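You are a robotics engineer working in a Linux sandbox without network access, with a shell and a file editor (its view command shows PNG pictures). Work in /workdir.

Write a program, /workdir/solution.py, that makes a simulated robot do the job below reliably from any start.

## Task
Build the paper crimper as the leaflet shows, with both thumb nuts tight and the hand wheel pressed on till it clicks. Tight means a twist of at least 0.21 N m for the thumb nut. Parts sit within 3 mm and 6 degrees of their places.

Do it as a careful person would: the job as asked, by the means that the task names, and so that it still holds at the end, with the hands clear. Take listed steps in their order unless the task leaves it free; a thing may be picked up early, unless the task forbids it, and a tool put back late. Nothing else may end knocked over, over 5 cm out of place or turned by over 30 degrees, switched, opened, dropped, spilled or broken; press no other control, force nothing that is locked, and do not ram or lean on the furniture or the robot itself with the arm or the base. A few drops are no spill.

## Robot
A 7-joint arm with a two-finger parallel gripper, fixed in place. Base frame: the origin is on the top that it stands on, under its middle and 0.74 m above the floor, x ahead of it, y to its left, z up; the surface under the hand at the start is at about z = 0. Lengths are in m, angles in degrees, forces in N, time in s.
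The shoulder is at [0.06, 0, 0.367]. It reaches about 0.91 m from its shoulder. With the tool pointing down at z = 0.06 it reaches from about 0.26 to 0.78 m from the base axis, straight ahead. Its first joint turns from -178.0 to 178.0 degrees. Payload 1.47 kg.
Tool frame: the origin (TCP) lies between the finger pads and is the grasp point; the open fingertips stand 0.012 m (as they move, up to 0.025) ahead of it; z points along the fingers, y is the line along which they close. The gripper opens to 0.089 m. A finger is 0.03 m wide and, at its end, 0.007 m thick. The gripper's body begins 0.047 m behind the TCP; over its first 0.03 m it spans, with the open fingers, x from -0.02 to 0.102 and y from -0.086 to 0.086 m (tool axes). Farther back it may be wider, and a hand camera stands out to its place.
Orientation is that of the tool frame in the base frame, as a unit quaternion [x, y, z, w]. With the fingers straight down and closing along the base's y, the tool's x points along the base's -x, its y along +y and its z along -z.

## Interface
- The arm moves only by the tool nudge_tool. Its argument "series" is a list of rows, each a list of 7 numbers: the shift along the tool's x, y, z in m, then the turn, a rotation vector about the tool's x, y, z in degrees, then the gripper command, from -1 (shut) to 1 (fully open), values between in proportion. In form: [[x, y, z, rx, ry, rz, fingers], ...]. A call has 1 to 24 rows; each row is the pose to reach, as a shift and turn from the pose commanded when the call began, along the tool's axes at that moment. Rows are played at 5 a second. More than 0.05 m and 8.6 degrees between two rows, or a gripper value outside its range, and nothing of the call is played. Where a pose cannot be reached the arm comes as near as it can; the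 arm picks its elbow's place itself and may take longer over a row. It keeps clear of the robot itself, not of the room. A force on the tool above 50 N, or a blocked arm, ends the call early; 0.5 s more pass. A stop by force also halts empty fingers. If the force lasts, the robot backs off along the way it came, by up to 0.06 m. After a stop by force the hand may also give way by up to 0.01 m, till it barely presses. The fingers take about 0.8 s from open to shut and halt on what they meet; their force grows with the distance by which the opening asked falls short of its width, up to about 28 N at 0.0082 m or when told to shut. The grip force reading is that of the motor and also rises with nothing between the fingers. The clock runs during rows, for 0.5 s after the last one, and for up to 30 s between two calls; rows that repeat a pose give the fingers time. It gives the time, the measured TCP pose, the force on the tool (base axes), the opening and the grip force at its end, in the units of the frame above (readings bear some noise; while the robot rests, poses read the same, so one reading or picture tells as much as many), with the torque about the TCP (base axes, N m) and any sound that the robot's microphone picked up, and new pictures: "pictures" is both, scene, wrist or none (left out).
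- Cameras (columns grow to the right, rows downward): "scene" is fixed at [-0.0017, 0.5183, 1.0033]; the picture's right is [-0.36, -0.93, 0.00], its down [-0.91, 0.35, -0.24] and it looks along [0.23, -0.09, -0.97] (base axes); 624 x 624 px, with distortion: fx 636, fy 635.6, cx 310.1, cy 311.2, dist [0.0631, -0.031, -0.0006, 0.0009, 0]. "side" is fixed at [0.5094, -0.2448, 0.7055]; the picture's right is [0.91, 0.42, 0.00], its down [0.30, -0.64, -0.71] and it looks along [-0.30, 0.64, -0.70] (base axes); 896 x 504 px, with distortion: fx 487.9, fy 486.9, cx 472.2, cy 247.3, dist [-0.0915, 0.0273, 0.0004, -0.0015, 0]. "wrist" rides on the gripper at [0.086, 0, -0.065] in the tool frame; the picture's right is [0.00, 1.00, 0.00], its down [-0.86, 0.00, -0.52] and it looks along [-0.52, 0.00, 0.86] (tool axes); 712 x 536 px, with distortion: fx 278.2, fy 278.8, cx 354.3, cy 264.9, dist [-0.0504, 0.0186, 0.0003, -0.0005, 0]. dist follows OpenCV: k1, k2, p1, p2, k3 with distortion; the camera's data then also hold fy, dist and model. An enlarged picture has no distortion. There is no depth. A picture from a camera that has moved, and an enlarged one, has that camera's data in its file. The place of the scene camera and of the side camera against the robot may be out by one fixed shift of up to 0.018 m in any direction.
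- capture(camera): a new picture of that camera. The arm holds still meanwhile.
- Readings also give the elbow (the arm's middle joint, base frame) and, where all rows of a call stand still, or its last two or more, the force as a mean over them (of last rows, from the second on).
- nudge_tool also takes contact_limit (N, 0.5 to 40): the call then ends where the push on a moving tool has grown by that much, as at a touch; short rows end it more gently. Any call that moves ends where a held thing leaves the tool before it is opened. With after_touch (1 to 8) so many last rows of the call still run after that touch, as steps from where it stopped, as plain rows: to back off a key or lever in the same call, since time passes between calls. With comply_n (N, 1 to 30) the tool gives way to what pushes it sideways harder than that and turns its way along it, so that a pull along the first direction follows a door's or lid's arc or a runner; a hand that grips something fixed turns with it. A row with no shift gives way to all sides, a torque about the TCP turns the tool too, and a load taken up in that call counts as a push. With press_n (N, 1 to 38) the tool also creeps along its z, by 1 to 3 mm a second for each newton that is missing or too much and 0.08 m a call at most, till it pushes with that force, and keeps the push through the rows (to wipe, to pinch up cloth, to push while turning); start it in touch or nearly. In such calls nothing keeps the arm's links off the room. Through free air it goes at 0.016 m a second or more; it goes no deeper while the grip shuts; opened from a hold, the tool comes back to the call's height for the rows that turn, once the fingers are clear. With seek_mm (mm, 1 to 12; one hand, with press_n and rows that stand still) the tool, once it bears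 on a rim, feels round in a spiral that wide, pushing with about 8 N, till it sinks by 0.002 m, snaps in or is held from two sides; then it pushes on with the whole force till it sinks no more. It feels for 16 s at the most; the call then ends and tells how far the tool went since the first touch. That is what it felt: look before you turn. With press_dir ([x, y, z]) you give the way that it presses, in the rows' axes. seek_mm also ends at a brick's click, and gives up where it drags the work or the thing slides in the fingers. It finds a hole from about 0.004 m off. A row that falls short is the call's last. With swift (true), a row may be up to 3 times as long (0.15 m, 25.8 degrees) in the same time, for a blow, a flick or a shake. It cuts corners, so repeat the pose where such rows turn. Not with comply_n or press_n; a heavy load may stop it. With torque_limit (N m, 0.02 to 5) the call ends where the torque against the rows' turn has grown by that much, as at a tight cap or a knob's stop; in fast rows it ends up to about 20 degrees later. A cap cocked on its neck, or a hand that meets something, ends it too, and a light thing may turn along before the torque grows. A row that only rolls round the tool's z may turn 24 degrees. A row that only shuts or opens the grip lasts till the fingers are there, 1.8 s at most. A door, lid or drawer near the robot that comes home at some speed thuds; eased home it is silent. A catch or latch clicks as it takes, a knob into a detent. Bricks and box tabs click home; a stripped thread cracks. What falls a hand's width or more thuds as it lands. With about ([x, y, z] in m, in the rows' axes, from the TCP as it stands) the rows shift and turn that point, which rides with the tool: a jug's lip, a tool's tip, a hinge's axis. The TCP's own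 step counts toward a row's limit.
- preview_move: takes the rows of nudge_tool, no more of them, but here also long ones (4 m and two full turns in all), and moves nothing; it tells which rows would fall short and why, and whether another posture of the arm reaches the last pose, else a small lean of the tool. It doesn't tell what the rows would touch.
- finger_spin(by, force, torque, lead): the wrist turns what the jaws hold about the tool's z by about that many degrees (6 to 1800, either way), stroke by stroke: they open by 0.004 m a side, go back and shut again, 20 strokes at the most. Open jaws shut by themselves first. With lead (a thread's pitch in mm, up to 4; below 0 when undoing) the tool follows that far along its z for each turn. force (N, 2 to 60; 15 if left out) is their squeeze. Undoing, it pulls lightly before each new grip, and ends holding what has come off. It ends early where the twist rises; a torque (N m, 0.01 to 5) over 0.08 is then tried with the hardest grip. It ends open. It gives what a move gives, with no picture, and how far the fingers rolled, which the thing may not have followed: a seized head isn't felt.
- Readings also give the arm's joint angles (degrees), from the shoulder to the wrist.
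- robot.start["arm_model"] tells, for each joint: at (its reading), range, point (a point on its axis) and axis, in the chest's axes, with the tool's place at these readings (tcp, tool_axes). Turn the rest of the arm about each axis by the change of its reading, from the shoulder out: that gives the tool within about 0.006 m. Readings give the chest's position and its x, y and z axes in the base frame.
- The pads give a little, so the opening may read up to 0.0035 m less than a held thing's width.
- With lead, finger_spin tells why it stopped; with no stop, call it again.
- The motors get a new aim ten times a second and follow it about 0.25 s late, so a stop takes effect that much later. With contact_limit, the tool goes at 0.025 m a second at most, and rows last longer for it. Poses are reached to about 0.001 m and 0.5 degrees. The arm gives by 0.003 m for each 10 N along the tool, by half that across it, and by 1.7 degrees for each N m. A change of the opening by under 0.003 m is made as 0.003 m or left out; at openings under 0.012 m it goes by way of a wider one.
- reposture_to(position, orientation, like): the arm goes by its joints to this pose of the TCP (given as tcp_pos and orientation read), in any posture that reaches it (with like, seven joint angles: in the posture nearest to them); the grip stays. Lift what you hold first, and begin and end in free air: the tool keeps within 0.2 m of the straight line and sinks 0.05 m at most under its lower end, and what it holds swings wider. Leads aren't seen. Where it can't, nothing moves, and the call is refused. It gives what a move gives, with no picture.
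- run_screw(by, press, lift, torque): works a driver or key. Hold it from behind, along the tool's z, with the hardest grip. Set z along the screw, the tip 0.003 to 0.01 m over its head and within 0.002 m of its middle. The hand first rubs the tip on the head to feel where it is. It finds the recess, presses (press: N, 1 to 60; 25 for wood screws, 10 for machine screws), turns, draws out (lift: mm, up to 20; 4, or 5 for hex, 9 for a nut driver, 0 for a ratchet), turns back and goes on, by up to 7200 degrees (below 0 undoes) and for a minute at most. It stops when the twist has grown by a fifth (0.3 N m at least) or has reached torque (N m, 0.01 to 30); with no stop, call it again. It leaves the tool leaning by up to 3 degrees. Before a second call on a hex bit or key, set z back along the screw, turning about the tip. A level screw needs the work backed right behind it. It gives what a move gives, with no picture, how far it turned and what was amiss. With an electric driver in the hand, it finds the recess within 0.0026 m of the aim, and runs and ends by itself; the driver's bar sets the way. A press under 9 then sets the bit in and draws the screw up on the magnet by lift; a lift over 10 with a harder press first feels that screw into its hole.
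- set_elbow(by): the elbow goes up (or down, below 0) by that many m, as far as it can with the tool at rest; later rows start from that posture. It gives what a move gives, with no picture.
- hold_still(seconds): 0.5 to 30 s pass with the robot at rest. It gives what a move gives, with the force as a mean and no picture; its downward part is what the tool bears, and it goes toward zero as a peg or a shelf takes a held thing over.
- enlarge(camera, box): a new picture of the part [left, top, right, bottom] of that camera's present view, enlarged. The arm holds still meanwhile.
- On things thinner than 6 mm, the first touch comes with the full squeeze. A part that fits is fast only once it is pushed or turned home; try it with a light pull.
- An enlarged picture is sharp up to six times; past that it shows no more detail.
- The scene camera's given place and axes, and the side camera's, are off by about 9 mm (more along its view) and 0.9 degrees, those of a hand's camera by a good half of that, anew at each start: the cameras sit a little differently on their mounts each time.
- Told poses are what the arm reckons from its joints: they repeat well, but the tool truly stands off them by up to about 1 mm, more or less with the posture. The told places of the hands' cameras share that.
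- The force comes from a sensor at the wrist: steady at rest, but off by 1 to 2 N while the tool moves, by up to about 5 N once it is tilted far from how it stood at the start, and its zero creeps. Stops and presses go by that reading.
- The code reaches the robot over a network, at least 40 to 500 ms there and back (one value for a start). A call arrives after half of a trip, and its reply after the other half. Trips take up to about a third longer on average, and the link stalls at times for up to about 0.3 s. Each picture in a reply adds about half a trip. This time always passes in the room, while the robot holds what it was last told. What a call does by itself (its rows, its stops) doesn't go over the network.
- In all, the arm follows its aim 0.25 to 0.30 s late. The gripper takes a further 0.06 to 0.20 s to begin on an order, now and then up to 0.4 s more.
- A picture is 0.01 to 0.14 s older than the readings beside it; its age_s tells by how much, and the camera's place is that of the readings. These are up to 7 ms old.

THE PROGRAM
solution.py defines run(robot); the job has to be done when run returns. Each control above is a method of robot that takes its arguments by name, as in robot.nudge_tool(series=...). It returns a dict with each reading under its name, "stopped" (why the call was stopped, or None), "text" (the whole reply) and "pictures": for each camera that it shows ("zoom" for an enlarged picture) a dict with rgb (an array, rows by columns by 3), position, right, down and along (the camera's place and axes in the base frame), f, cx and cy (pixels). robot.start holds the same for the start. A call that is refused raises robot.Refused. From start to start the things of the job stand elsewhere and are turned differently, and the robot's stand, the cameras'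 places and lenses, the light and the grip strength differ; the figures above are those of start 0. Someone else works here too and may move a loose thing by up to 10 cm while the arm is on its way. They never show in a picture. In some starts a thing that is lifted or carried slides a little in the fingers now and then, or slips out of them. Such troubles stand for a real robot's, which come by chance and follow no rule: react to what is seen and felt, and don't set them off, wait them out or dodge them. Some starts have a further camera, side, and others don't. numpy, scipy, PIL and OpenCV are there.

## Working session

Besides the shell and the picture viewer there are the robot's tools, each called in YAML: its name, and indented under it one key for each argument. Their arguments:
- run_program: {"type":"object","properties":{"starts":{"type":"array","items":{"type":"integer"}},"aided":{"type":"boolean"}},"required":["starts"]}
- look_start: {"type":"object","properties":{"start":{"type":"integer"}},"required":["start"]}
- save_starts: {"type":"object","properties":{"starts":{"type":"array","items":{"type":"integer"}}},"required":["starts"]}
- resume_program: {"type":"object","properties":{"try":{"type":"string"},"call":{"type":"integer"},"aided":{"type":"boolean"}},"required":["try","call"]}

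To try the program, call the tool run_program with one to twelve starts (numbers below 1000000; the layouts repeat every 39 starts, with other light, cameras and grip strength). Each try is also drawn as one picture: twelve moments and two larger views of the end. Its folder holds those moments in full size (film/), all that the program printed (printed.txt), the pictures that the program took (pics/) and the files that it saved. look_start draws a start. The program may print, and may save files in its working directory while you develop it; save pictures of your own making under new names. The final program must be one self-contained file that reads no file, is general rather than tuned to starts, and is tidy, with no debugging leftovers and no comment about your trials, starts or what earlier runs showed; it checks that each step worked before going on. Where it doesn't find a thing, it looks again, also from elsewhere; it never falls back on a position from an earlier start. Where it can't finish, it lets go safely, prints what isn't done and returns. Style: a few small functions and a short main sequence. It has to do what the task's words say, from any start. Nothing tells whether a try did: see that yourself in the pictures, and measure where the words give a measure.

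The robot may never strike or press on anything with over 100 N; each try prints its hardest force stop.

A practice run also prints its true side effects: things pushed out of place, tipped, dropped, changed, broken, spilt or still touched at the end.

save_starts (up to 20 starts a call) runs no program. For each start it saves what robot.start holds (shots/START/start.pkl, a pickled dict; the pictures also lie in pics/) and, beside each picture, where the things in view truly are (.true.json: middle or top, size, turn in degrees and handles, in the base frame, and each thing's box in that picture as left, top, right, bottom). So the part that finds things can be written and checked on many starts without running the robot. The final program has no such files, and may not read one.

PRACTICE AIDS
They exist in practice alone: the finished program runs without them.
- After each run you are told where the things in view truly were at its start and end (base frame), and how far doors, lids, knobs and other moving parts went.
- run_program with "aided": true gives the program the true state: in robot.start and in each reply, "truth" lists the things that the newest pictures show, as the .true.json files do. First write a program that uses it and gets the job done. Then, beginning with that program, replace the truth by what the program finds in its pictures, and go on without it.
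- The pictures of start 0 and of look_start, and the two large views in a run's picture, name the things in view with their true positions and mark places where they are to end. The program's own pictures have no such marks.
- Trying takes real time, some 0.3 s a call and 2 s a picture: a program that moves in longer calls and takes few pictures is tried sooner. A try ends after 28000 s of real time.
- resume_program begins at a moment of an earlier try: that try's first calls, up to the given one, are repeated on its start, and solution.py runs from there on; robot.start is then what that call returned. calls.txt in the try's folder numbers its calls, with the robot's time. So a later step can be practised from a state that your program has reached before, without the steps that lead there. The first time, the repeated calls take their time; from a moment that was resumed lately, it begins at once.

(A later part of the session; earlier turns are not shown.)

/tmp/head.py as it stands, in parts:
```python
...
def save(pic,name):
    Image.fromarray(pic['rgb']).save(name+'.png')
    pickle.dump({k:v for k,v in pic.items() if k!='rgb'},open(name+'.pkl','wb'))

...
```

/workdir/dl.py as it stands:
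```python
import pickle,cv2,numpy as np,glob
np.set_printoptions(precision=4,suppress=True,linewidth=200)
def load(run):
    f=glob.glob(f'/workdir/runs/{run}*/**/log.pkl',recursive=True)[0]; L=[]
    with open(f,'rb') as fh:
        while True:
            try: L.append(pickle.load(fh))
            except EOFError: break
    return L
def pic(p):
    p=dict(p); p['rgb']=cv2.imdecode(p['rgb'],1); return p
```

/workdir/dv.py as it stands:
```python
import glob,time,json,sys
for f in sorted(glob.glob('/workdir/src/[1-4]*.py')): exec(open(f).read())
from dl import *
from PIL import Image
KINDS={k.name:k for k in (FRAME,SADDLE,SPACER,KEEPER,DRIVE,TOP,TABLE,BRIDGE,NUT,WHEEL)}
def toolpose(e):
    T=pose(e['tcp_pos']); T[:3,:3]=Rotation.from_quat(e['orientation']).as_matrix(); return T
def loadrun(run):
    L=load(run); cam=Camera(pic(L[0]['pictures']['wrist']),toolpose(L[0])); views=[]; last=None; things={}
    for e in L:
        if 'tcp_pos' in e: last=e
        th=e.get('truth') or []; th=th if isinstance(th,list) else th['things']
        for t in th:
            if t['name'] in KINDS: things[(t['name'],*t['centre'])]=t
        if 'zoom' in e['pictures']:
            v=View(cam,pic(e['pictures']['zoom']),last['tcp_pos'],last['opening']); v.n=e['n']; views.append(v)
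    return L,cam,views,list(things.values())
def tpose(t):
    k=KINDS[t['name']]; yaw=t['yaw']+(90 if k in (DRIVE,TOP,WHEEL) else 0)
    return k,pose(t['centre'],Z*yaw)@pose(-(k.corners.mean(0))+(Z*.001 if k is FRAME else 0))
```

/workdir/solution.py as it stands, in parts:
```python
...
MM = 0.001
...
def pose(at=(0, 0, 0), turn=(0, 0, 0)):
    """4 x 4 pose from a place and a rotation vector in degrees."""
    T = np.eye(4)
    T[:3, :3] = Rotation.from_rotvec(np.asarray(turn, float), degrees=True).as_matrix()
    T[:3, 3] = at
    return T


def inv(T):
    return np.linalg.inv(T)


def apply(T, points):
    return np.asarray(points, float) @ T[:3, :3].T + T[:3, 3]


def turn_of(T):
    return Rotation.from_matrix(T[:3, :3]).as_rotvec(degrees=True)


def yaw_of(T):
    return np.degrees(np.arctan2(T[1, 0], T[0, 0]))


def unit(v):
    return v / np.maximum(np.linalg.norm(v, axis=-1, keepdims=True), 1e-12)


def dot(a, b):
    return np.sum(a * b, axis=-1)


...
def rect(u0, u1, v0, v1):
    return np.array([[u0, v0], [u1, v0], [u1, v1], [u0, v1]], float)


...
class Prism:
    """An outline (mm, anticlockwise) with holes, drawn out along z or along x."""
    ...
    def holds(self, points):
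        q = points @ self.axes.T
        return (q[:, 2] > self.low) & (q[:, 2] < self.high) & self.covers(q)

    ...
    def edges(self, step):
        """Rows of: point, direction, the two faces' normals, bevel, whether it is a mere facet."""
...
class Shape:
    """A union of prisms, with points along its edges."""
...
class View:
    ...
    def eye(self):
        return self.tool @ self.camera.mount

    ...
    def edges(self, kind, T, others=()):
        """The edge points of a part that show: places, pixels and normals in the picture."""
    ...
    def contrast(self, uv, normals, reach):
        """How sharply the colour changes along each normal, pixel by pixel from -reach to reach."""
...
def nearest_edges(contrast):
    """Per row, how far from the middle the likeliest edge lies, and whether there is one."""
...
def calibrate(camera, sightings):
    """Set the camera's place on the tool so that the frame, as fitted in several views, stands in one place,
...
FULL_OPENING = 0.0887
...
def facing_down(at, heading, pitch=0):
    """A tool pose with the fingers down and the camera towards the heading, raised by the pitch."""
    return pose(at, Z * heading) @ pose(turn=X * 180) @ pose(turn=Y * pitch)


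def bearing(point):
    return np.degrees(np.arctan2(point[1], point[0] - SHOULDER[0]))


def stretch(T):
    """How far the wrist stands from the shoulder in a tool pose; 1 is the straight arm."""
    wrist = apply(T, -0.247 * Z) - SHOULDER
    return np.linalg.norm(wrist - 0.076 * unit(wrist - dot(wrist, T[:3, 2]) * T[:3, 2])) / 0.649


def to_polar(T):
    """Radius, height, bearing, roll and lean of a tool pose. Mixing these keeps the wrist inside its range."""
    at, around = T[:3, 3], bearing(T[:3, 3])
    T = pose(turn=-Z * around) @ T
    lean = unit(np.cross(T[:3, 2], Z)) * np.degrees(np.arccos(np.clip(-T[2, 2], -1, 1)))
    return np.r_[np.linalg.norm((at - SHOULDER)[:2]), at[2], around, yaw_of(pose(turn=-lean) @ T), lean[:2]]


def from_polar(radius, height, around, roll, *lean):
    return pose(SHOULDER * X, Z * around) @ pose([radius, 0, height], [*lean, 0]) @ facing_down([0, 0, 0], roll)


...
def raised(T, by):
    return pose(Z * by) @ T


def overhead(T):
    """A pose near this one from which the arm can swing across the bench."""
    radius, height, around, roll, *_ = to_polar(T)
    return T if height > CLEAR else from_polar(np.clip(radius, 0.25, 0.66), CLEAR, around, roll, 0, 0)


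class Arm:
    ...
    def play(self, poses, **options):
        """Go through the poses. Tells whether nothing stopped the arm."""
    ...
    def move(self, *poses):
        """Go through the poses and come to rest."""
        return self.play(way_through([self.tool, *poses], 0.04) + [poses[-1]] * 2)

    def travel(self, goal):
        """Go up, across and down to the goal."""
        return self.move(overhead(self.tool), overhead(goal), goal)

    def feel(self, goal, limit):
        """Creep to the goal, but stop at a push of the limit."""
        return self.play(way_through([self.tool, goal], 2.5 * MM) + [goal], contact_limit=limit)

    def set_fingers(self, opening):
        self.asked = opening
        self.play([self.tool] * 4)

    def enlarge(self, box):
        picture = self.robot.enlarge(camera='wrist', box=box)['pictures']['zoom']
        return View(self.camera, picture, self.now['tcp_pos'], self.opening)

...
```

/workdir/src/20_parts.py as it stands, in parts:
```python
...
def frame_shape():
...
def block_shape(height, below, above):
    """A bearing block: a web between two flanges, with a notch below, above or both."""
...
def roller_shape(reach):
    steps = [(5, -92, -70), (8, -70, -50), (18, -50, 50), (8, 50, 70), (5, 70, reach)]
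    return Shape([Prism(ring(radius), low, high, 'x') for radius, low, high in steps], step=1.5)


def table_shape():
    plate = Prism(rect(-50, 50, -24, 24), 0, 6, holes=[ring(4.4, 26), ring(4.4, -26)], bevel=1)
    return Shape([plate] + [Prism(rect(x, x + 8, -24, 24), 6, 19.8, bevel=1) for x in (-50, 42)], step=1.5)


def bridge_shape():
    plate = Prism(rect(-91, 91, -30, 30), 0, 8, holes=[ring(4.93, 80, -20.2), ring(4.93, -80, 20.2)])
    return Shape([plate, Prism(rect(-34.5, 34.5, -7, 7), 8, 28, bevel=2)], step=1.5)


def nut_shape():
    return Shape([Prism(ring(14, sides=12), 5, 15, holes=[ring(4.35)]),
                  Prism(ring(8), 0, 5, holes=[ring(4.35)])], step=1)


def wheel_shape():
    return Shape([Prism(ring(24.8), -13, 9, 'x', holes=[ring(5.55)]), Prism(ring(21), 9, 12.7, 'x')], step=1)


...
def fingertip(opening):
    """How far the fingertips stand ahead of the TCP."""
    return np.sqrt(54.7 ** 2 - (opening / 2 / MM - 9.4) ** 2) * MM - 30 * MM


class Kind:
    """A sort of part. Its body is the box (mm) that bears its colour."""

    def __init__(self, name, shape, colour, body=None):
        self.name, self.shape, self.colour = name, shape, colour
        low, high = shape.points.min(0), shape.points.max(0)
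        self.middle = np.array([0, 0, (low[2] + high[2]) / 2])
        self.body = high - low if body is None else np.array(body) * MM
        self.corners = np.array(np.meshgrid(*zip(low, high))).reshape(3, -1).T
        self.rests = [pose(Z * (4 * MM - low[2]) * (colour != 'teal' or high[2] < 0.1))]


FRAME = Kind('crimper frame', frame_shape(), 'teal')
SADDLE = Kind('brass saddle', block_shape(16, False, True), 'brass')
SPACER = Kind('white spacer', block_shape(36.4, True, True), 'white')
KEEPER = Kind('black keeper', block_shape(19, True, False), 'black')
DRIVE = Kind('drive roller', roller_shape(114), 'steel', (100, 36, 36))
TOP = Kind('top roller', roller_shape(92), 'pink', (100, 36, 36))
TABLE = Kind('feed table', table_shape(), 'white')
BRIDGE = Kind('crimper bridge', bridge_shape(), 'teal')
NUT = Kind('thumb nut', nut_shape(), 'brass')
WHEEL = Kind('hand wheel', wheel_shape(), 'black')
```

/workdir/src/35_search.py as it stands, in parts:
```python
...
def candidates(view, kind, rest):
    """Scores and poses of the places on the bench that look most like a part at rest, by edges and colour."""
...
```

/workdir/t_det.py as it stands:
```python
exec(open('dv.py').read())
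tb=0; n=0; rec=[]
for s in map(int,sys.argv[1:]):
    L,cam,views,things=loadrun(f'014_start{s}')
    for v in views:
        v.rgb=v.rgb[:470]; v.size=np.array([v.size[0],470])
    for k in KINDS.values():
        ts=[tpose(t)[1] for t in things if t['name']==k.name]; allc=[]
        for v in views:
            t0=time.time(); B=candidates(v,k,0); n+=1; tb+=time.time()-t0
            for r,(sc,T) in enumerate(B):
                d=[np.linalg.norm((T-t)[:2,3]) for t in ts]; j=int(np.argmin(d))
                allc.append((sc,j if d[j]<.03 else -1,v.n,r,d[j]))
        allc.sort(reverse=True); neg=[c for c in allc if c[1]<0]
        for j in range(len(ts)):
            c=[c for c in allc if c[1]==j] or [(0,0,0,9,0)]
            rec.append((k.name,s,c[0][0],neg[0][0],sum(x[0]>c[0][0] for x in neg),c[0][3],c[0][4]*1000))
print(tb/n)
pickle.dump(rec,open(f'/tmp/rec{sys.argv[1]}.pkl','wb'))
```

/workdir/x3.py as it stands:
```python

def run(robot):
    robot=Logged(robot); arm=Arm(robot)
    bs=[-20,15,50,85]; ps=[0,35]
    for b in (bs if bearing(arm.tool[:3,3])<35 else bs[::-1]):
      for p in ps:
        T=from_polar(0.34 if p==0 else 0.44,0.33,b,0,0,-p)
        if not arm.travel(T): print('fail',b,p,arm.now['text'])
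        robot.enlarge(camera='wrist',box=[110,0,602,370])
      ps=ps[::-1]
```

```bash
cd /workdir && python3 - <<'E'
p='/workdir/src/20_parts.py'; s=open(p).read()
i=s.index('class Kind:')
s=s[:i]+'''class Kind:
    """A sort of part. It looks the same after each of its turns; its body is the box (mm) that bears its colour."""

    def __init__(self, name, shape, colour, turns, body=None):
        self.name, self.shape, self.colour = name, shape, colour
        low, high = shape.points.min(0), shape.points.max(0)
        self.middle = np.array([0, 0, (low[2] + high[2]) / 2])
        self.body = high - low if body is None else np.array(body) * MM
        self.corners = np.array(np.meshgrid(*zip(low, high))).reshape(3, -1).T
        self.turns = [pose(turn=Z * yaw) for yaw in range(0, 360, 360 // turns)]
        self.rests = [pose(Z * (3 * MM - low[2]))]


FRAME = Kind('crimper frame', frame_shape(), 'teal', 2)
SADDLE = Kind('brass saddle', block_shape(16, False, True), 'brass', 2)
SPACER = Kind('white spacer', block_shape(36.4, True, True), 'white', 2)
KEEPER = Kind('black keeper', block_shape(19, True, False), 'black', 2)
DRIVE = Kind('drive roller', roller_shape(114), 'steel', 1, (100, 36, 36))
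TOP = Kind('top roller', roller_shape(92), 'pink', 2, (100, 36, 36))
TABLE = Kind('feed table', table_shape(), 'white', 2)
BRIDGE = Kind('crimper bridge', bridge_shape(), 'teal', 2)
NUT = Kind('thumb nut', nut_shape(), 'brass', 12)
WHEEL = Kind('hand wheel', wheel_shape(), 'black', 1)
'''
open(p,'w').write(s)
E
cat > src/45_plan.py <<'E'


# ---------------------------------------------------------------- the leaflet

class Step:
    """A part, its place in the frame (mm), from how far off it goes in, and how it may be held.
    A grip is the fingertips' lowest point on the part (mm), a heading and a pitch."""

    def __init__(self, kind, place, entry, width, grips, end=1):
        self.kind, self.width, self.entry = kind, width * MM, np.array(entry) * MM
        self.place = pose(turn=Z * 90 * (1 - end)) @ pose(np.array(place) * MM)
        self.grips = [facing_down((tip + Z * 15.5 * abs(np.sin(np.radians(pitch)))) * MM, heading, pitch)
                      @ pose(-Z * fingertip(self.width)) for tip, heading, pitch in grips]


def pair(*details):
    return [Step(*details, end=end) for end in (1, -1)]


STEPS = [
    *pair(SADDLE, (80, 0, 36), 72 * Z, 19, [((0, 6, 7), 90, 0)]),
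    Step(DRIVE, (0, 0, 52), 61 * Z, 36, [((0, 0, -10), 180, 12)]),
    *pair(SPACER, (80, 0, 52), 56 * Z, 19, [((0, 0, 22), 90, 0)]),
    Step(TOP, (0, 0, 88.4), 25 * Z, 36, [((0, 0, -10), 180, 12)]),
    *pair(KEEPER, (80, 0, 88.4), 20 * Z, 19, [((0, 0, 9.5), 90, 0)]),
    *pair(TABLE, (0, 45, 64), 6 * Z, 8, [((46, 0, 7.5), side, pitch) for pitch in (12, 24, 0, -12) for side in (90, -90)]),
    Step(BRIDGE, (0, 0, 108), 21 * Z, 14, [((0, 0, 10), heading, 0) for heading in (180, 0)]),
    *pair(NUT, (80, -20.2, 116), 13 * Z, 27, [((0, 0, 4.5), heading, 0) for heading in (90, 180, 270)]),
    Step(WHEEL, (105, 0, 52), 22 * X, 49.6, [((8, 0, -6), 0, -4)]),
]
E
cat > src/50_job.py <<'E'


# ---------------------------------------------------------------- the job

class Stuck(Exception):
    """The job can't go on."""


SURE = 0.6  # the share of a part's edges that must be found where it is taken to be
HAND_ROOM = Shape([Prism(rect(-26, 26, -80, 80), -120, -42), Prism(rect(20, 106, -22, 22), -100, -44),
                   Prism(rect(-72, -20, -45, 45), -150, -84), Prism(rect(-20, 20, -55, 55), -42, -8)], step=50)


def look_outs(offset):
    """Tool poses from which the camera sees the near and the far part of the bench, all the way round."""
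    rings = [(0.34, 0), (0.44, -35)]
    return [from_polar(radius, 0.33, around + offset, 0, 0, lean) for i, around in enumerate(range(85, -56, -35))
            for radius, lean in rings[::(-1) ** i]]


def within_reach(tool):
    """The tool pose, leant about the fingertips as far as the arm's length calls for, and that lean."""
    tip = pose(apply(tool, 20 * MM * Z), Z * bearing(tool[:3, 3]))
    for lean in range(30):
        leant = tip @ pose(turn=-Y * lean) @ inv(tip) @ tool
        if stretch(leant) < 0.985:
            break
    return leant, lean


class Job:
    def __init__(self, robot):
        self.arm, self.frame, self.fitted, self.survey = Arm(robot), None, [], {}

    @property
    def crimper(self):
        """The frame and the parts in it, with their poses."""
        return [] if self.frame is None else [(FRAME, self.frame)] + [(s.kind, self.frame @ s.place) for s in self.fitted]

    def go(self, goal):
        if not self.arm.travel(goal):
            raise Stuck('the arm was stopped on its way')

    # -------- finding

    def look_round(self, look_out):
        self.go(look_out)
        view = self.arm.enlarge([110, 0, 602, 325])
        self.survey[look_out.tobytes()] = look_out, view
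        return view

    def examine(self, kind, T):
        """Look closely at a place where a part may be. Gives its pose there, or None."""
        views = [self.arm.view(apply(T, kind.corners * 1.2))]
        loose, others = kind is TABLE, self.crimper * (kind is not FRAME)
        spread = np.array([5, 5, 5, 8, 8, 6] if loose else [5, 5, 1, 0.5, 0.5, 6])
        tried = [fit(views, kind, T @ pose(turn=Z * yaw), spread, others)
                 for yaw in range(0, 360 // len(kind.turns), 30 if kind is WHEEL else 180)]
        T, share = fit(views, kind, max(tried, key=lambda found: found[1])[0], spread / 2, others)
        return T if share > SURE else None

    def find(self, kind):
        """Go round the look-outs, the most promising first, till a part of this kind is found."""
        for offset in (0, 17, -10):
            for look_out in look_outs(offset) * (offset != 0 or not self.survey):
                self.look_round(look_out)
            for look_out, _ in sorted(self.survey.values(), key=lambda seen: -candidates(seen[1], kind, 0)[0][0])[:6]:
                for score, T in candidates(self.look_round(look_out), kind, 0)[:3]:
                    T = self.examine(kind, T) if score > 0.6 else None
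                    if T is not None:
                        return T
        raise Stuck(f'no {kind.name} is to be seen')

    def measure_frame(self):
        """Find the frame, and use it to measure where the camera sits on the hand."""
        T, sightings = self.find(FRAME), []
        for roll, pitch in ((-120, 15), (-40, -10), (40, 20), (120, 0)):
            self.go(facing_down(apply(T, 0.09 * Z), bearing(T[:3, 3]) + roll, pitch) @ pose(-0.15 * Z))
            view = self.arm.view(apply(T, FRAME.corners))
            seen, share = fit([view], FRAME, T, [10, 10, 10, 0.5, 0.5, 2])
            sightings += [(view, seen)] * int(share > SURE)
        frame, worst = calibrate(self.arm.camera, sightings)
        self.frame = min((frame @ turn for turn in FRAME.turns), key=lambda T: np.cross(T[:3, 3], T[:3, 0])[2])

    # -------- picking

    def choose_grip(self, step, T):
        """The part's pose, of those that look alike, and the grip that suit the arm and its surroundings best."""
        points = np.vstack([apply(at, kind.shape.points) for kind, at in self.crimper])

        def cost(option):
            rank, part, grip = option
            tool, lean = within_reach(part @ grip)
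            radius, _, _, roll, *_ = to_polar(tool)
            rolls = np.abs([roll, to_polar(self.frame @ step.place @ grip)[3]])
            clash = any(prism.holds(apply(inv(tool), points)).any() for prism in HAND_ROOM.prisms)
            return 100 * (clash + np.sum(rolls > 160)) + 2 * lean + 0.5 * rank + 50 * radius + rolls.sum() / 100

        return min(((rank, T @ turn, grip) for turn in step.kind.turns for rank, grip in enumerate(step.grips)), key=cost)[1:]

    def pick(self, step):
        """Find a part and lift it. Gives its pose in the hand, or None."""
        arm, kind = self.arm, step.kind
        T, grip = self.choose_grip(step, self.find(kind))
        if kind in (DRIVE, TOP):
            T = min((T @ pose(turn=X * a) for a in (-20, 20)), key=lambda T: -to_polar(T @ grip @ pose(-0.1 * Z))[0]) \
                if to_polar(T @ grip)[0] < 0.2 else T
        arm.asked, views = step.width + 16 * MM, []
        spread = np.array([2, 2, 2, 3, 3, 3] if kind is TABLE else [2, 2, 0.5, 0.3, 0.3, 3])
        for back in (0.09, 0.035, 0):
            goal = within_reach(within_reach(T @ grip)[0] @ pose(-back * Z))[0]
            if not views:
                self.go(goal)
            else:
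                arm.feel(goal, 5)
            views.append(arm.view(apply(T, kind.corners * 1.3)))
            seen, share = fit(views[-1:], kind, T, spread, self.crimper)
            if share < SURE or np.linalg.norm((arm.tool - goal)[:3, 3]) > 5 * MM:
                return self.back_off()
            T = fit(views, kind, seen, spread / 2, self.crimper)[0]
        arm.set_fingers(0)
        if abs(arm.opening - step.width) > 3.5 * MM:
            arm.set_fingers(step.width + 16 * MM)
            return self.back_off()
        off = inv(arm.tool) @ T @ grip
        held = pose(off[:3, 3] * [1, 0, 1], turn_of(off) * Y) @ inv(grip)
        arm.move(within_reach(raised(arm.tool, 0.06))[0])
        return held

    def back_off(self):
        self.arm.move(within_reach(self.arm.tool @ pose(-0.09 * Z))[0])
        self.arm.asked = FULL_OPENING

    # -------- fitting

    def aim(self, step, held, back):
        """Bring the part before its place and look at both. Gives its pose in the hand."""
        arm, kind = self.arm, step.kind
        before = self.frame @ pose(step.entry + unit(step.entry) * back) @ step.place
        arm.move(before @ inv(held))
        view = arm.view(np.vstack([apply(before, kind.corners), before[:3, 3] + 0.05 * np.vstack([np.eye(3), -np.eye(3)])[[0, 1, 3, 4]]]))
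        T, share = fit([view], kind, view.tool @ held, [1.5, 0.3, 1.5, 0.5, 3, 0.5], self.crimper, view.tool[:3, :3])
        self.frame, _ = fit([view], FRAME, self.frame, [1, 1, 0.2, 0.05, 0.05, 0.5], self.crimper[1:] + [(kind, T)])
        return inv(view.tool) @ T

    def short(self, step, held):
        """How far the held part stands from its place, along its way in."""
        return dot(apply(inv(self.frame), (self.arm.tool @ held)[:3, 3]) - step.place[:3, 3], unit(step.entry))

    def insert(self, step, held):
        arm = self.arm
        way = self.frame[:3, :3] @ unit(step.entry)
        before = self.frame @ pose(step.entry * (1 + 0.008 / np.linalg.norm(step.entry))) @ step.place @ inv(held)
        self.go(overhead(before))
        view = arm.view(apply(self.frame, FRAME.corners))
        self.frame, share = fit([view], FRAME, self.frame, [3, 3, 0.3, 0.05, 0.05, 2], self.crimper[1:] + [(step.kind, view.tool @ held)])
        for attempt in range(4):
            held = self.aim(step, held, 8 * MM)
            goal = self.frame @ step.place @ inv(held)
            arm.move(pose(way * (np.linalg.norm(step.entry) + 3 * MM)) @ goal)
            DEV['err']('entry', self, step, held)
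            arm.feel(pose(-way * 2 * MM) @ goal, 6)
            DEV['err']('end', self, step, held)
            if step.kind is NUT:
                for _ in range(3):
                    arm.now = arm.robot.finger_spin(by=1800, force=20, torque=0.3, lead=1.25)
                    print(arm.now['text']); DEV['err']('spin', self, step, held)
                    if 'twist' in arm.now['text']: break
                break
            if step.kind is WHEEL:
                for push in (10, 15, 20, 28):
                    arm.play([arm.tool] * 12, press_n=push, press_dir=(-way @ arm.tool[:3, :3]).tolist())
                    print(arm.now['text']); DEV['err']('press', self, step, held)
                    if 'click' in arm.now['text']: break
                break
            if self.short(step, held) < 1.5 * MM:
                break
        else:
            raise Stuck('no entry')
        arm.set_fingers(step.width + 8 * MM)
        arm.move(raised(arm.tool, max(0.04, 0.165 - arm.tool[2, 3])))
        arm.asked = FULL_OPENING
        arm.move(raised(arm.tool, 0.03))
        T = self.frame @ step.place
        view = arm.view(apply(T, step.kind.corners * 2))
        self.frame, _ = fit([view], FRAME, self.frame, [1, 1, 0.2, 0.05, 0.05, 0.5], self.crimper[1:] + [(step.kind, T)])
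        T, share = fit([view], step.kind, self.frame @ step.place, [1.5] * 6, self.crimper)
        e = inv(self.frame @ step.place) @ T
        print('RESULT', step.kind.name, e[:3, 3] * 1000, turn_of(e), round(share, 2))
        self.fitted.append(step)


def run(robot):
    job = Job(robot)
    job.measure_frame()
    for step in STEPS:
        for attempt in range(4):
            held = job.pick(step)
            if held is not None:
                job.insert(step, held)
                break
        else:
            raise Stuck('no pick')
E
cat > dev.py <<'E'


# ================================================================ dev only
import pickle, time as _time, os, builtins, traceback
from PIL import Image
np.set_printoptions(precision=2, suppress=True, linewidth=200)
def print(*a):
    with open('dev.txt','a') as fh: builtins.print(*a,file=fh)
class Logged:
    def __init__(s,robot):
        s._r=robot; s.start=robot.start; s.Refused=robot.Refused; s.n=0; s.truth={}
        s.write(robot.start,'start',{})
    def write(s,r,name,kw):
        e={k:v for k,v in r.items() if k!='pictures'}
        e['call']=name; e['n']=s.n; e['args']=kw
        e['pictures']={c:{k:(v if k!='rgb' else cv2.imencode('.jpg',v,[1,96])[1]) for k,v in p.items()} for c,p in (r.get('pictures') or {}).items()}
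        with open('log.pkl','ab') as fh: pickle.dump(e,fh)
    def __getattr__(s,name):
        f=getattr(s._r,name)
        def call(**kw):
            r=f(**kw); s.n+=1; DEV['n']=s.n
            s.write(r,name,kw)
            st=r.get('stopped')
            if st: print(f'   [{s.n}] {name} STOP',st[:24] if 'as much as was asked' in st else st[:200],r.get('contact_force'),r.get('ft_torque'))
            for l in r.get('text','').split('\n'):
                if 'sound' in l or 'heard' in l or 'click' in l or 'thud' in l or 'out of reach' in l: print(f'   [{s.n}] NOTE',l)
            return r
        return call
DEV={'n':0,'k':0}
def _err(tag,job,step,held):
    e=inv(job.frame@step.place)@job.arm.tool@held; print(f"   [{DEV['n']}] {tag}",e[:3,3]*1000,turn_of(e),job.arm.now['contact_force'],job.arm.opening)
DEV['err']=_err
_fit=fit
def fit(views,kind,T,spread,others=(),axes=np.eye(3)):
    T2,share=_fit(views,kind,T,spread,others,axes)
    DEV['k']+=1
    d=np.r_[(apply(T2,kind.middle)-apply(T,kind.middle))@axes*1000,turn_of(T2@inv(T))@axes]
    print(f"   [{DEV['n']}] f{DEV['k']} {kind.name.split()[1]} {share:.2f} by {d.round(1)} at {(T2[:3,3]*1000).round(1)} {yaw_of(T2):.1f}")
    v=views[-1]; im=v.rgb.copy()
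    _,uv,n=v.edges(kind,T2,others)
    if len(uv):
        off,found=nearest_edges(v.contrast(uv,n,4))
        for a,o,g in zip(uv,off,found): cv2.circle(im,tuple((a*16).astype(int)),14,(255,255,0) if g and abs(o)<1.5 else (255,0,0),-1,cv2.LINE_AA,4)
    Image.fromarray(im).save(f"fit{DEV['k']:03d}.jpg",quality=80)
    return T2,share
_run=run
def run(robot):
    t0=_time.time()
    try: _run(Logged(robot))
    except Exception: print(traceback.format_exc()); builtins.print(traceback.format_exc()[-300:])
    print('real',_time.time()-t0)
E
cat src/*.py dev.py > solution.py; sed -i 's/\[1-4\]\*/[1-5]*/' dv.py; python3 -c "exec(open('dv.py').read())"
```

```text
(no output)
```

run_program:
  starts: [78,53]
  aided: true

```text
start 78: the program ran to its end; ended at 251 s after 110 calls; force stops 0; side effects: crimper drive is still touched; picture: runs/015_start78/film.png
truly, at the start (base frame, m): crimper frame middle [0.242, 0.335, 0.065], turned -94.0 degrees; brass saddle middle [0.2, 0.63, 0.012], turned -90.0 degrees; brass saddle middle [0.27, 0.51, 0.012], turned -90.0 degrees; white spacer middle [0.27, 0.69, 0.022], turned -90.0 degrees; white spacer middle [0.27, 0.57, 0.022], turned -90.0 degrees; black keeper middle [0.2, 0.51, 0.013], turned -90.0 degrees; black keeper middle [0.2, 0.69, 0.013], turned -90.0 degrees; drive roller middle [0.201, 0.084, 0.022], turned 180.0 degrees; top roller middle [0.274, 0.095, 0.022], turned 180.0 degrees; feed table middle [0.359, 0.568, 0.022], turned 54.0 degrees; feed table middle [0.112, 0.712, 0.017], turned 45.0 degrees; crimper bridge middle [0.36, 0.117, 0.018], turned -90.0 degrees; thumb nut middle [0.27, 0.63, 0.012], turned 180.0 degrees; thumb nut middle [0.2, 0.57, 0.012], turned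 180.0 degrees; hand wheel middle [0.358, -0.014, 0.029], turned 180.0 degrees; crimper leaflet middle [0.556, 0.377, 0.133], turned -83.0 degrees
truly, at the end (base frame, m): crimper frame middle [0.242, 0.335, 0.065], turned -94.0 degrees; brass saddle middle [0.247, 0.415, 0.044], turned 86.0 degrees; brass saddle middle [0.237, 0.255, 0.044], turned -94.0 degrees; white spacer middle [0.27, 0.69, 0.022], turned -90.0 degrees; white spacer middle [0.27, 0.57, 0.022], turned -90.0 degrees; black keeper middle [0.2, 0.51, 0.013], turned -90.0 degrees; black keeper middle [0.2, 0.69, 0.013], turned -90.0 degrees; drive roller middle [0.201, 0.085, 0.083], turned 180.0 degrees; top roller middle [0.274, 0.095, 0.022], turned 180.0 degrees; feed table middle [0.359, 0.568, 0.022], turned 54.0 degrees; feed table middle [0.112, 0.712, 0.017], turned 45.0 degrees; crimper bridge middle [0.36, 0.117, 0.018], turned -90.0 degrees; thumb nut middle [0.27, 0.63, 0.012], turned 180.0 degrees; thumb nut middle [0.2, 0.57, 0.012], turned 180.0 degrees; hand wheel middle [0.358, -0.014, 0.029], turned 180.0 degrees; roller tray middle [0.285, 0.087, 0.01], turned -90.0 degrees
in run
    job.insert(step, held)
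    ~~~~~~~~~~^^^^^^^^^^^^
  File "solution.py", line 774, in insert
    self.go(overhead(before))
    ~~~~~~~^^^^^^^^^^^^^^^^^^
  File "solution.py", line 662, in go
    raise Stuck('the arm was stopped on its way')
<run_path>.Stuck: the arm was stopped on its way

start 53: the program ran to its end; ended at 1107 s after 387 calls; force stops 0; side effects: none; picture: runs/015_start53/film.png
truly, at the start (base frame, m): crimper frame middle [0.263, 0.241, 0.065], turned -90.0 degrees; brass saddle middle [0.2, 0.53, 0.012], turned -90.0 degrees; brass saddle middle [0.27, 0.41, 0.012], turned -90.0 degrees; white spacer middle [0.27, 0.59, 0.022], turned -90.0 degrees; white spacer middle [0.27, 0.47, 0.022], turned -90.0 degrees; black keeper middle [0.2, 0.41, 0.013], turned -90.0 degrees; black keeper middle [0.2, 0.59, 0.013], turned -90.0 degrees; drive roller middle [0.202, -0.019, 0.022], turned 179.0 degrees; top roller middle [0.275, -0.009, 0.022], turned 179.0 degrees; feed table middle [0.124, 0.499, 0.017], turned -63.0 degrees; feed table middle [0.381, 0.496, 0.022], turned -88.0 degrees; crimper bridge middle [0.362, 0.012, 0.018], turned -91.0 degrees; thumb nut middle [0.27, 0.53, 0.012], turned 180.0 degrees; thumb nut middle [0.2, 0.47, 0.012], turned 180.0 degrees; hand wheel middle [0.358, -0.119, 0.029], turned 179.0 degrees; bearing tray middle [0.28, 0.5, 0.006], turned -90.0 degrees
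truly, at the end (base frame, m): crimper frame middle [0.263, 0.241, 0.065], turned -90.0 degrees; brass saddle middle [0.263, 0.16, 0.044], turned -90.0 degrees; brass saddle middle [0.263, 0.321, 0.044], turned 90.0 degrees; white spacer middle [0.263, 0.321, 0.07], turned 90.0 degrees; white spacer middle [0.262, 0.161, 0.07], turned -90.0 degrees; black keeper middle [0.263, 0.321, 0.098], turned 90.0 degrees; black keeper middle [0.262, 0.161, 0.098], turned -90.0 degrees; drive roller middle [0.263, 0.23, 0.052], turned 180.0 degrees; top roller middle [0.263, 0.241, 0.088], turned 0.0 degrees; feed table middle [0.307, 0.24, 0.074], turned -90.0 degrees; feed table middle [0.218, 0.241, 0.074], turned 90.0 degrees; crimper bridge middle [0.263, 0.24, 0.122], turned -90.0 degrees; thumb nut middle [0.242, 0.161, 0.13], turned -58.0 degrees; thumb nut middle [0.283, 0.321, 0.123], turned -90.0 degrees; hand wheel middle [0.359, -0.119, 0.029], turned 179.0 degrees; roller tray middle [0.287, -0.017, 0.01], turned -91.0 degrees
Traceback (most recent call last):
  File "solution.py", line 872, in run
    try: _run(Logged(robot))
         ~~~~^^^^^^^^^^^^^^^
  File "solution.py", line 823, in run
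    raise Stuck('no pick')
<run_path>.Stuck: no pick
```

```bash
cd /workdir; tail -22 runs/015_start78/dev.txt | cut -c1-220; echo ======; grep -v "^   \[[0-9]*\] f[0-9]" runs/015_start53/dev.txt | cut -c1-200 | grep -v "^clock\|^tcp\|^orient\|^joint\|^elbow\|^chest\|^grip_f" | head -150
```

```text
   [103] f64 roller 0.94 by [ 0.5 -0.7  0.1 -0.  -0.  -0.1] at [200.8  95.1  21.7] -90.3
   [103] f65 roller 0.94 by [ 0. -0.  0. -0. -0.  0.] at [200.8  95.1  21.8] -90.3
   [105] f66 roller 0.90 by [ 0.1  0.   0.  -0.1  0.   0.1] at [200.9  95.1  21.8] -90.2
   [105] f67 roller 0.92 by [-0.  0.  0. -0. -0. -0.] at [200.9  95.1  21.8] -90.2
   [107] f68 roller 0.87 by [ 0.2  0.1  0.1 -0.1  0.   0.2] at [201.1  95.2  21.9] -90.1
   [107] f69 roller 0.91 by [-0.1 -0.  -0.  -0.   0.  -0.1] at [201.   95.2  21.9] -90.1
   [110] NOTE out of reach, approached as far as the arm can: row 1 (row 1: the arm would meet the robot's body; short by 0.035 m and 6.0 degrees)
Traceback (most recent call last):
  File "solution.py", line 872, in run
    try: _run(Logged(robot))
         ~~~~^^^^^^^^^^^^^^^
  File "solution.py", line 820, in run
    job.insert(step, held)
    ~~~~~~~~~~^^^^^^^^^^^^
  File "solution.py", line 774, in insert
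    self.go(overhead(before))
    ~~~~~~~^^^^^^^^^^^^^^^^^^
  File "solution.py", line 662, in go
    raise Stuck('the arm was stopped on its way')
<run_path>.Stuck: the arm was stopped on its way

real 372.9567279815674
======
   [49] entry [-0.25 -0.04 74.68] [-0.06  0.02 -0.12] [-0.1, -0.2, -0.5] 0.0188
   [51] nudge_tool STOP stopped in row 8: the fo [-0.4, -0.4, 1.9] [-0.01, 0.04, -0.01]
   [51] end [ 0.34  0.01 -0.22] [-0.06  0.02 -0.12] [-0.4, -0.4, 1.9] 0.0188
RESULT brass saddle [ 0.33 -0.19 -0.81] [-0.65 -0.14 -0.21] 0.79
   [72] entry [ 0.06  0.05 75.14] [-0.16  0.31 -0.25] [0.0, 0.2, -0.8] 0.0188
   [73] nudge_tool STOP stopped in row 5: the fo [0.3, -0.1, -1.1] [0.01, -0.04, 0.01]
   [73] end [ 0.37 -0.25 69.44] [-0.16  0.31 -0.13] [0.3, -0.1, -1.1] 0.0188
   [76] entry [ 0.59 -0.33 75.36] [-0.09 -0.03 -0.09] [0.2, 0.1, -0.7] 0.0188
   [78] nudge_tool STOP stopped in row 8: the fo [1.6, -0.8, -1.6] [-0.06, -0.14, -0.03]
   [78] end [ 0.11 -0.01  1.35] [0.02 0.2  0.37] [1.6, -0.8, -1.6] 0.0188
RESULT brass saddle [0.41 0.33 0.34] [-0.18  0.36 -0.02] 0.98
   [113] entry [-0.35 -0.67 64.33] [-0.26 -0.04  0.04] [-0.3, 0.3, -3.2] 0.036
   [115] nudge_tool STOP stopped in row 4: the fo [-0.2, 0.2, -2.9] [-0.09, -0.02, 0.03]
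   [115] end [ 0.19  0.49 -0.48] [ 0.14 -0.12 -0.  ] [-0.2, 0.2, -2.9] 0.036
RESULT drive roller [-0.03  0.94 -0.48] [ 0.06 -0.15  0.39] 0.81
   [135] entry [-0.49  0.05 59.08] [-0.08  0.02 -0.19] [-0.4, -0.1, -0.2] 0.0188
   [136] nudge_tool STOP stopped in row 24: the f [0.1, 0.3, 0.4] [-0.03, -0.08, 0.02]
   [136] end [0.02 0.36 0.78] [0.15 0.02 0.27] [0.1, 0.3, 0.4] 0.0188
RESULT white spacer [ 0.05 -0.17  0.43] [ 0.17 -0.16  0.23] 0.92
   [157] entry [ 0.02  0.22 58.99] [0.03 0.1  0.11] [-0.4, 0.1, -0.4] 0.0188
   [159] end [-0.01  0.18  0.49] [0.15 0.1  0.11] [-1.0, -1.0, 5.0] 0.0188
RESULT white spacer [0.2  0.47 0.79] [ 0.4  -0.02 -0.2 ] 0.9
   [181] entry [ 0.02 -0.3  28.15] [-0.    0.17  0.19] [-0.1, 0.1, -2.4] 0.0356
   [182] nudge_tool STOP stopped in row 14: the f [-0.3, 0.2, -2.6] [-0.05, -0.03, 0.0]
   [182] end [-0.23  0.68  0.  ] [ 0.12 -0.32 -0.23] [-0.3, 0.2, -2.6] 0.0356
RESULT top roller [-0.62 -0.3   0.27] [ 0.01  0.01 -0.19] 0.88
   [202] entry [-0.04  0.3  22.86] [ 0.42  0.21 -0.41] [-0.2, 0.3, -0.3] 0.0188
   [203] nudge_tool STOP stopped in row 4: the fo [-0.6, -0.1, 0.5] [-0.05, -0.03, 0.0]
   [203] end [ 0.16  0.26 17.66] [-0.15  0.21  0.05] [-0.6, -0.1, 0.5] 0.0188
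   [206] entry [ 0.34  0.08 22.56] [ 0.44  0.26 -0.14] [-0.4, 0.2, -0.4] 0.0188
   [207] nudge_tool STOP stopped in row 4: the fo [-0.8, -0.1, 0.0] [-0.05, -0.01, 0.01]
   [207] end [ 0.31  0.34 17.45] [-0.13  0.15  0.21] [-0.8, -0.1, 0.0] 0.0188
   [210] entry [-0.32  0.26 23.71] [ 0.15  0.25 -0.36] [-0.3, 0.4, -0.2] 0.0188
   [211] nudge_tool STOP stopped in row 12: the f [-0.2, 0.6, 0.3] [-0.06, -0.04, 0.01]
   [211] end [-0.08 -0.47  0.1 ] [-0.07  0.02  0.1 ] [-0.2, 0.6, 0.3] 0.0188
RESULT black keeper [ 0.2  -0.18 -0.07] [ 0.08 -0.06  0.45] 0.93
   [232] entry [-0.28 -0.04 23.11] [ 0.39  0.15 -0.01] [-0.2, 0.2, -0.4] 0.0188
   [233] nudge_tool STOP stopped in row 12: the f [0.0, -0.1, 0.2] [-0.06, 0.0, 0.01]
   [233] end [ 0.48 -0.32 -0.09] [-0.07  0.03  0.11] [0.0, -0.1, 0.2] 0.0188
RESULT black keeper [ 0.29 -0.11 -0.58] [-0.57  0.19  0.15] 0.91
   [253] entry [0.21 0.5  9.03] [-0.06  0.16 -0.24] [-0.5, 0.3, -0.8] 0.0079
   [254] nudge_tool STOP stopped in row 6: the fo [-0.6, 0.2, -0.5] [-0.05, -0.09, 0.0]
   [254] end [ 0.17 -0.15  0.79] [-0.06 -0.01  0.32] [-0.6, 0.2, -0.5] 0.0079
RESULT feed table [ 0.05 -0.21  0.55] [-0.29  0.12  0.4 ] 0.98
   [275] entry [-0.71  0.17  9.06] [ 0.    0.35 -0.39] [-0.3, -0.1, -0.4] 0.0079
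   [276] nudge_tool STOP stopped in row 6: the fo [-0.7, -0.1, 0.0] [0.03, -0.06, 0.0]
   [276] end [-0.19 -0.13  0.51] [-0.23  0.08  0.04] [-0.7, -0.1, 0.0] 0.0079
RESULT feed table [-0.14 -0.4   0.71] [-0.72 -0.21  0.1 ] 0.92
   [296] entry [-0.18  0.16 24.36] [0.11 0.11 0.13] [-0.7, -0.1, -2.8] 0.0139
   [297] nudge_tool STOP stopped in row 12: the f [-0.4, 0.0, -2.6] [-0.03, -0.07, 0.01]
   [297] end [ 0.18 -0.27  0.56] [-0.14  0.02 -0.11] [-0.4, 0.0, -2.6] 0.0139
RESULT crimper bridge [-1.02 -0.33  0.3 ] [-0.18 -0.22 -0.21] 0.94
   [317] entry [ 0.41 -0.07 15.67] [-0.07  0.19  0.07] [-0.5, 0.2, -1.0] 0.0267
   [318] nudge_tool STOP stopped in row 3: the fo [-0.3, -0.1, 0.4] [-0.03, -0.07, 0.01]
   [318] end [ 0.1   0.23 13.87] [-0.07  0.19  0.07] [-0.3, -0.1, 0.4] 0.0261
contact_force: [-0.5, 0.3, -0.3]
mean force: [-0.36, 0.1, -0.24]
ft_torque: [-0.06, -0.07, 0.02]
opening: 0.0396
fingers rolled: 530.0
strokes: 9
   [319] spin [ 0.5   2.08 13.67] [  -0.63    1.15 -110.77] [-0.5, 0.3, -0.3] 0.0396
   [320] finger_spin STOP the wrist has no room to roll [-0.3, 0.3, -0.1] [-0.03, -0.05, 0.02]
contact_force: [-0.3, 0.3, -0.1]
mean force: [-0.56, 0.11, -0.04]
ft_torque: [-0.03, -0.05, 0.02]
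opening: 0.0277
fingers rolled: 0.0
strokes: 0
stopped: the wrist has no room to roll
   [320] spin [ 0.55  2.12 13.67] [  -0.5     1.15 -110.77] [-0.3, 0.3, -0.1] 0.0277
   [321] finger_spin STOP the wrist has no room to roll [-0.7, 0.1, -0.1] [-0.04, -0.08, 0.02]
contact_force: [-0.7, 0.1, -0.1]
mean force: [-0.58, 0.16, -0.07]
ft_torque: [-0.04, -0.08, 0.02]
opening: 0.0277
fingers rolled: 0.0
strokes: 0
stopped: the wrist has no room to roll
   [321] spin [ 0.55  2.12 13.67] [  -0.5     1.15 -110.77] [-0.7, 0.1, -0.1] 0.0277
RESULT thumb nut [-1.5   1.05  1.29] [ 0.16 -0.81  0.24] 0.51
   [342] entry [ 0.34  0.23 16.2 ] [0.37 0.26 0.44] [-0.3, 0.0, -0.5] 0.0267
   [343] nudge_tool STOP stopped in row 6: the fo [-0.3, 0.2, 0.4] [-0.07, -0.05, 0.0]
   [343] end [-0.22  0.14  8.3 ] [-0.21  0.37 -0.13] [-0.3, 0.2, 0.4] 0.0261
contact_force: [-0.6, 0.4, -0.2]
mean force: [-0.54, 0.25, -0.21]
ft_torque: [-0.08, -0.11, 0.01]
opening: 0.0393
fingers rolled: 1170.0
strokes: 7
   [344] spin [-0.3 -0.4  4.2] [ 0.56 -0.88 89.35] [-0.6, 0.4, -0.2] 0.0393
contact_force: [-0.5, 0.3, -0.2]
mean force: [-0.71, 0.3, -0.27]
ft_torque: [-0.07, -0.08, 0.02]
opening: 0.0393
fingers rolled: 900.0
strokes: 6
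   [345] spin [-0.24 -0.26  1.5 ] [ 0.69 -0.88 89.67] [-0.5, 0.3, -0.2] 0.0393
   [346] finger_spin STOP the twist at the wrist rose to the torque asked for [-0.5, 0.5, -0.1] [-0.1, -0.09, 0.01]
contact_force: [-0.5, 0.5, -0.1]
mean force: [-0.39, 0.48, -0.14]
ft_torque: [-0.1, -0.09, 0.01]
opening: 0.0393
fingers rolled: 100.0
strokes: 3
stopped: the twist at the wrist rose to the torque asked for
   [346] spin [0.71 0.2  0.7 ] [   0.04    0.52 -157.41] [-0.5, 0.5, -0.1] 0.0393
RESULT thumb nut [ 0.39 -0.45  1.19] [0.3  0.15 0.15] 0.94
Traceback (most recent call last):
  File "solution.py", line 872, in run
    try: _run(Logged(robot))
         ~~~~^^^^^^^^^^^^^^^
  File "solution.py", line 823, in run
    raise Stuck('no pick')
<run_path>.Stuck: no pick

real 1854.8492205142975
```

```bash
cd /workdir && tail -62 runs/015_start53/dev.txt | cut -c1-150 | awk 'NR%1==0' | grep -v " 0\.[0-4][0-9] by" | head -40; ls -la --time-style=full-iso runs/014_start*/log.pkl runs/015*/log.pkl solution.py t_det.py x3.py | cut -c30-; python3 - <<'E'
exec(open('/workdir/dv.py').read())
L=load('015_start53')
import collections
print(collections.Counter(e['call'] for e in L))
for e in L:
    if e['call']=='finger_spin' or e['n'] in (318,343): print(e['n'],e['clock'],e['joint angles'],[l for l in e['text'].split('\n') if 'allow' in l])
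E
```

```text
   [359] f268 wheel 0.68 by [ 3.8  2.4  0.4 -0.1  0.  -5.8] at [ 358.4 -114.3   28.2] 89.5
   [359] f274 wheel 0.68 by [-0.  -0.1  0.1 -0.  -0.  -0. ] at [ 358.4 -114.4   28.3] 89.4
   [367] f276 wheel 0.62 by [ 3.1 -2.   0.3  0.   0.  -5.6] at [ 358.8 -118.1   28.1] -90.5
   [367] f282 wheel 0.70 by [ 3.1  2.   0.4 -0.   0.  -5.6] at [ 358.8 -114.2   28.2] 89.5
   [367] f288 wheel 0.70 by [ 0.  -0.   0.1  0.  -0.  -0. ] at [ 358.8 -114.2   28.2] 89.5
   [375] f290 wheel 0.62 by [ 2.9 -1.9  0.4  0.   0.  -5.7] at [ 358.6 -118.2   28.2] -90.6
   [375] f296 wheel 0.69 by [ 2.9  2.   0.4 -0.1  0.  -5.7] at [ 358.6 -114.3   28.2] 89.4
   [375] f302 wheel 0.70 by [-0.  -0.1  0.1 -0.  -0.  -0.1] at [ 358.6 -114.4   28.3] 89.4
   [383] f304 wheel 0.62 by [ 2.3 -2.1  0.3  0.   0.  -5.6] at [ 358.5 -118.2   28.1] -90.5
   [383] f310 wheel 0.69 by [ 2.4  1.8  0.4 -0.1  0.  -5.6] at [ 358.5 -114.4   28.2] 89.4
   [383] f316 wheel 0.69 by [-0.  -0.1  0.1 -0.  -0.  -0. ] at [ 358.5 -114.4   28.3] 89.4
Traceback (most recent call last):
  File "solution.py", line 872, in run
    try: _run(Logged(robot))
         ~~~~^^^^^^^^^^^^^^^
  File "solution.py", line 823, in run
    raise Stuck('no pick')
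<run_path>.Stuck: no pick

real 1854.8492205142975
2221 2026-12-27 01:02:58.346932224 +0000 runs/014_start40/log.pkl
6483 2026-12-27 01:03:31.550930733 +0000 runs/014_start41/log.pkl
9030 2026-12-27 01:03:53.810929733 +0000 runs/014_start44/log.pkl
8538 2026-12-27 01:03:01.290932092 +0000 runs/014_start47/log.pkl
7103 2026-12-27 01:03:31.302930744 +0000 runs/014_start48/log.pkl
7212 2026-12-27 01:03:24.806931036 +0000 runs/014_start49/log.pkl
7807 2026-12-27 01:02:58.270932227 +0000 runs/014_start53/log.pkl
4036 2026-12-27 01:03:57.754929556 +0000 runs/014_start54/log.pkl
6040 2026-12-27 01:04:01.666929380 +0000 runs/014_start70/log.pkl
8125 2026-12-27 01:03:01.078932101 +0000 runs/014_start72/log.pkl
0342 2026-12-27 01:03:25.190931018 +0000 runs/014_start73/log.pkl
9819 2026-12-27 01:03:53.114929764 +0000 runs/014_start77/log.pkl
0452 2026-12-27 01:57:23.960649669 +0000 runs/015_start53/log.pkl
4547 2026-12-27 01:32:40.395134840 +0000 runs/015_start78/log.pkl
0485 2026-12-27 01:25:41.336528829 +0000 solution.py
 925 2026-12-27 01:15:27.890898563 +0000 t_det.py
 371 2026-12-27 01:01:48.842935345 +0000 x3.py
Counter({'nudge_tool': 229, 'enlarge': 152, 'finger_spin': 6, 'start': 1})
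318 751.2 [-105.0, 32.8, 136.2, 172.4, -36.8, 38.4, 66.7] ["joints allow a turn about the tool's z of: [130.0, -20.0]"]
319 814.3 [-108.3, 31.6, 139.5, 172.9, -34.4, 36.3, 175.4] []
320 816.8 [-108.3, 31.7, 139.5, 172.9, -34.4, 36.3, 175.4] []
321 819.1 [-108.3, 31.7, 139.5, 172.9, -34.4, 36.3, 175.4] []
343 861.3 [-30.5, 64.0, 88.9, 138.6, -72.9, 70.7, -74.8] ["joints allow a turn about the tool's z of: [290.0, -100.0]"]
344 925.9 [24.8, 5.9, 29.4, 145.2, -4.5, 30.0, 149.0] []
345 987.8 [35.4, 5.9, 19.0, 145.2, -2.3, 29.6, 147.0] []
346 1012.2 [27.3, 6.5, 27.1, 145.1, -5.1, 29.4, 36.5] []
```

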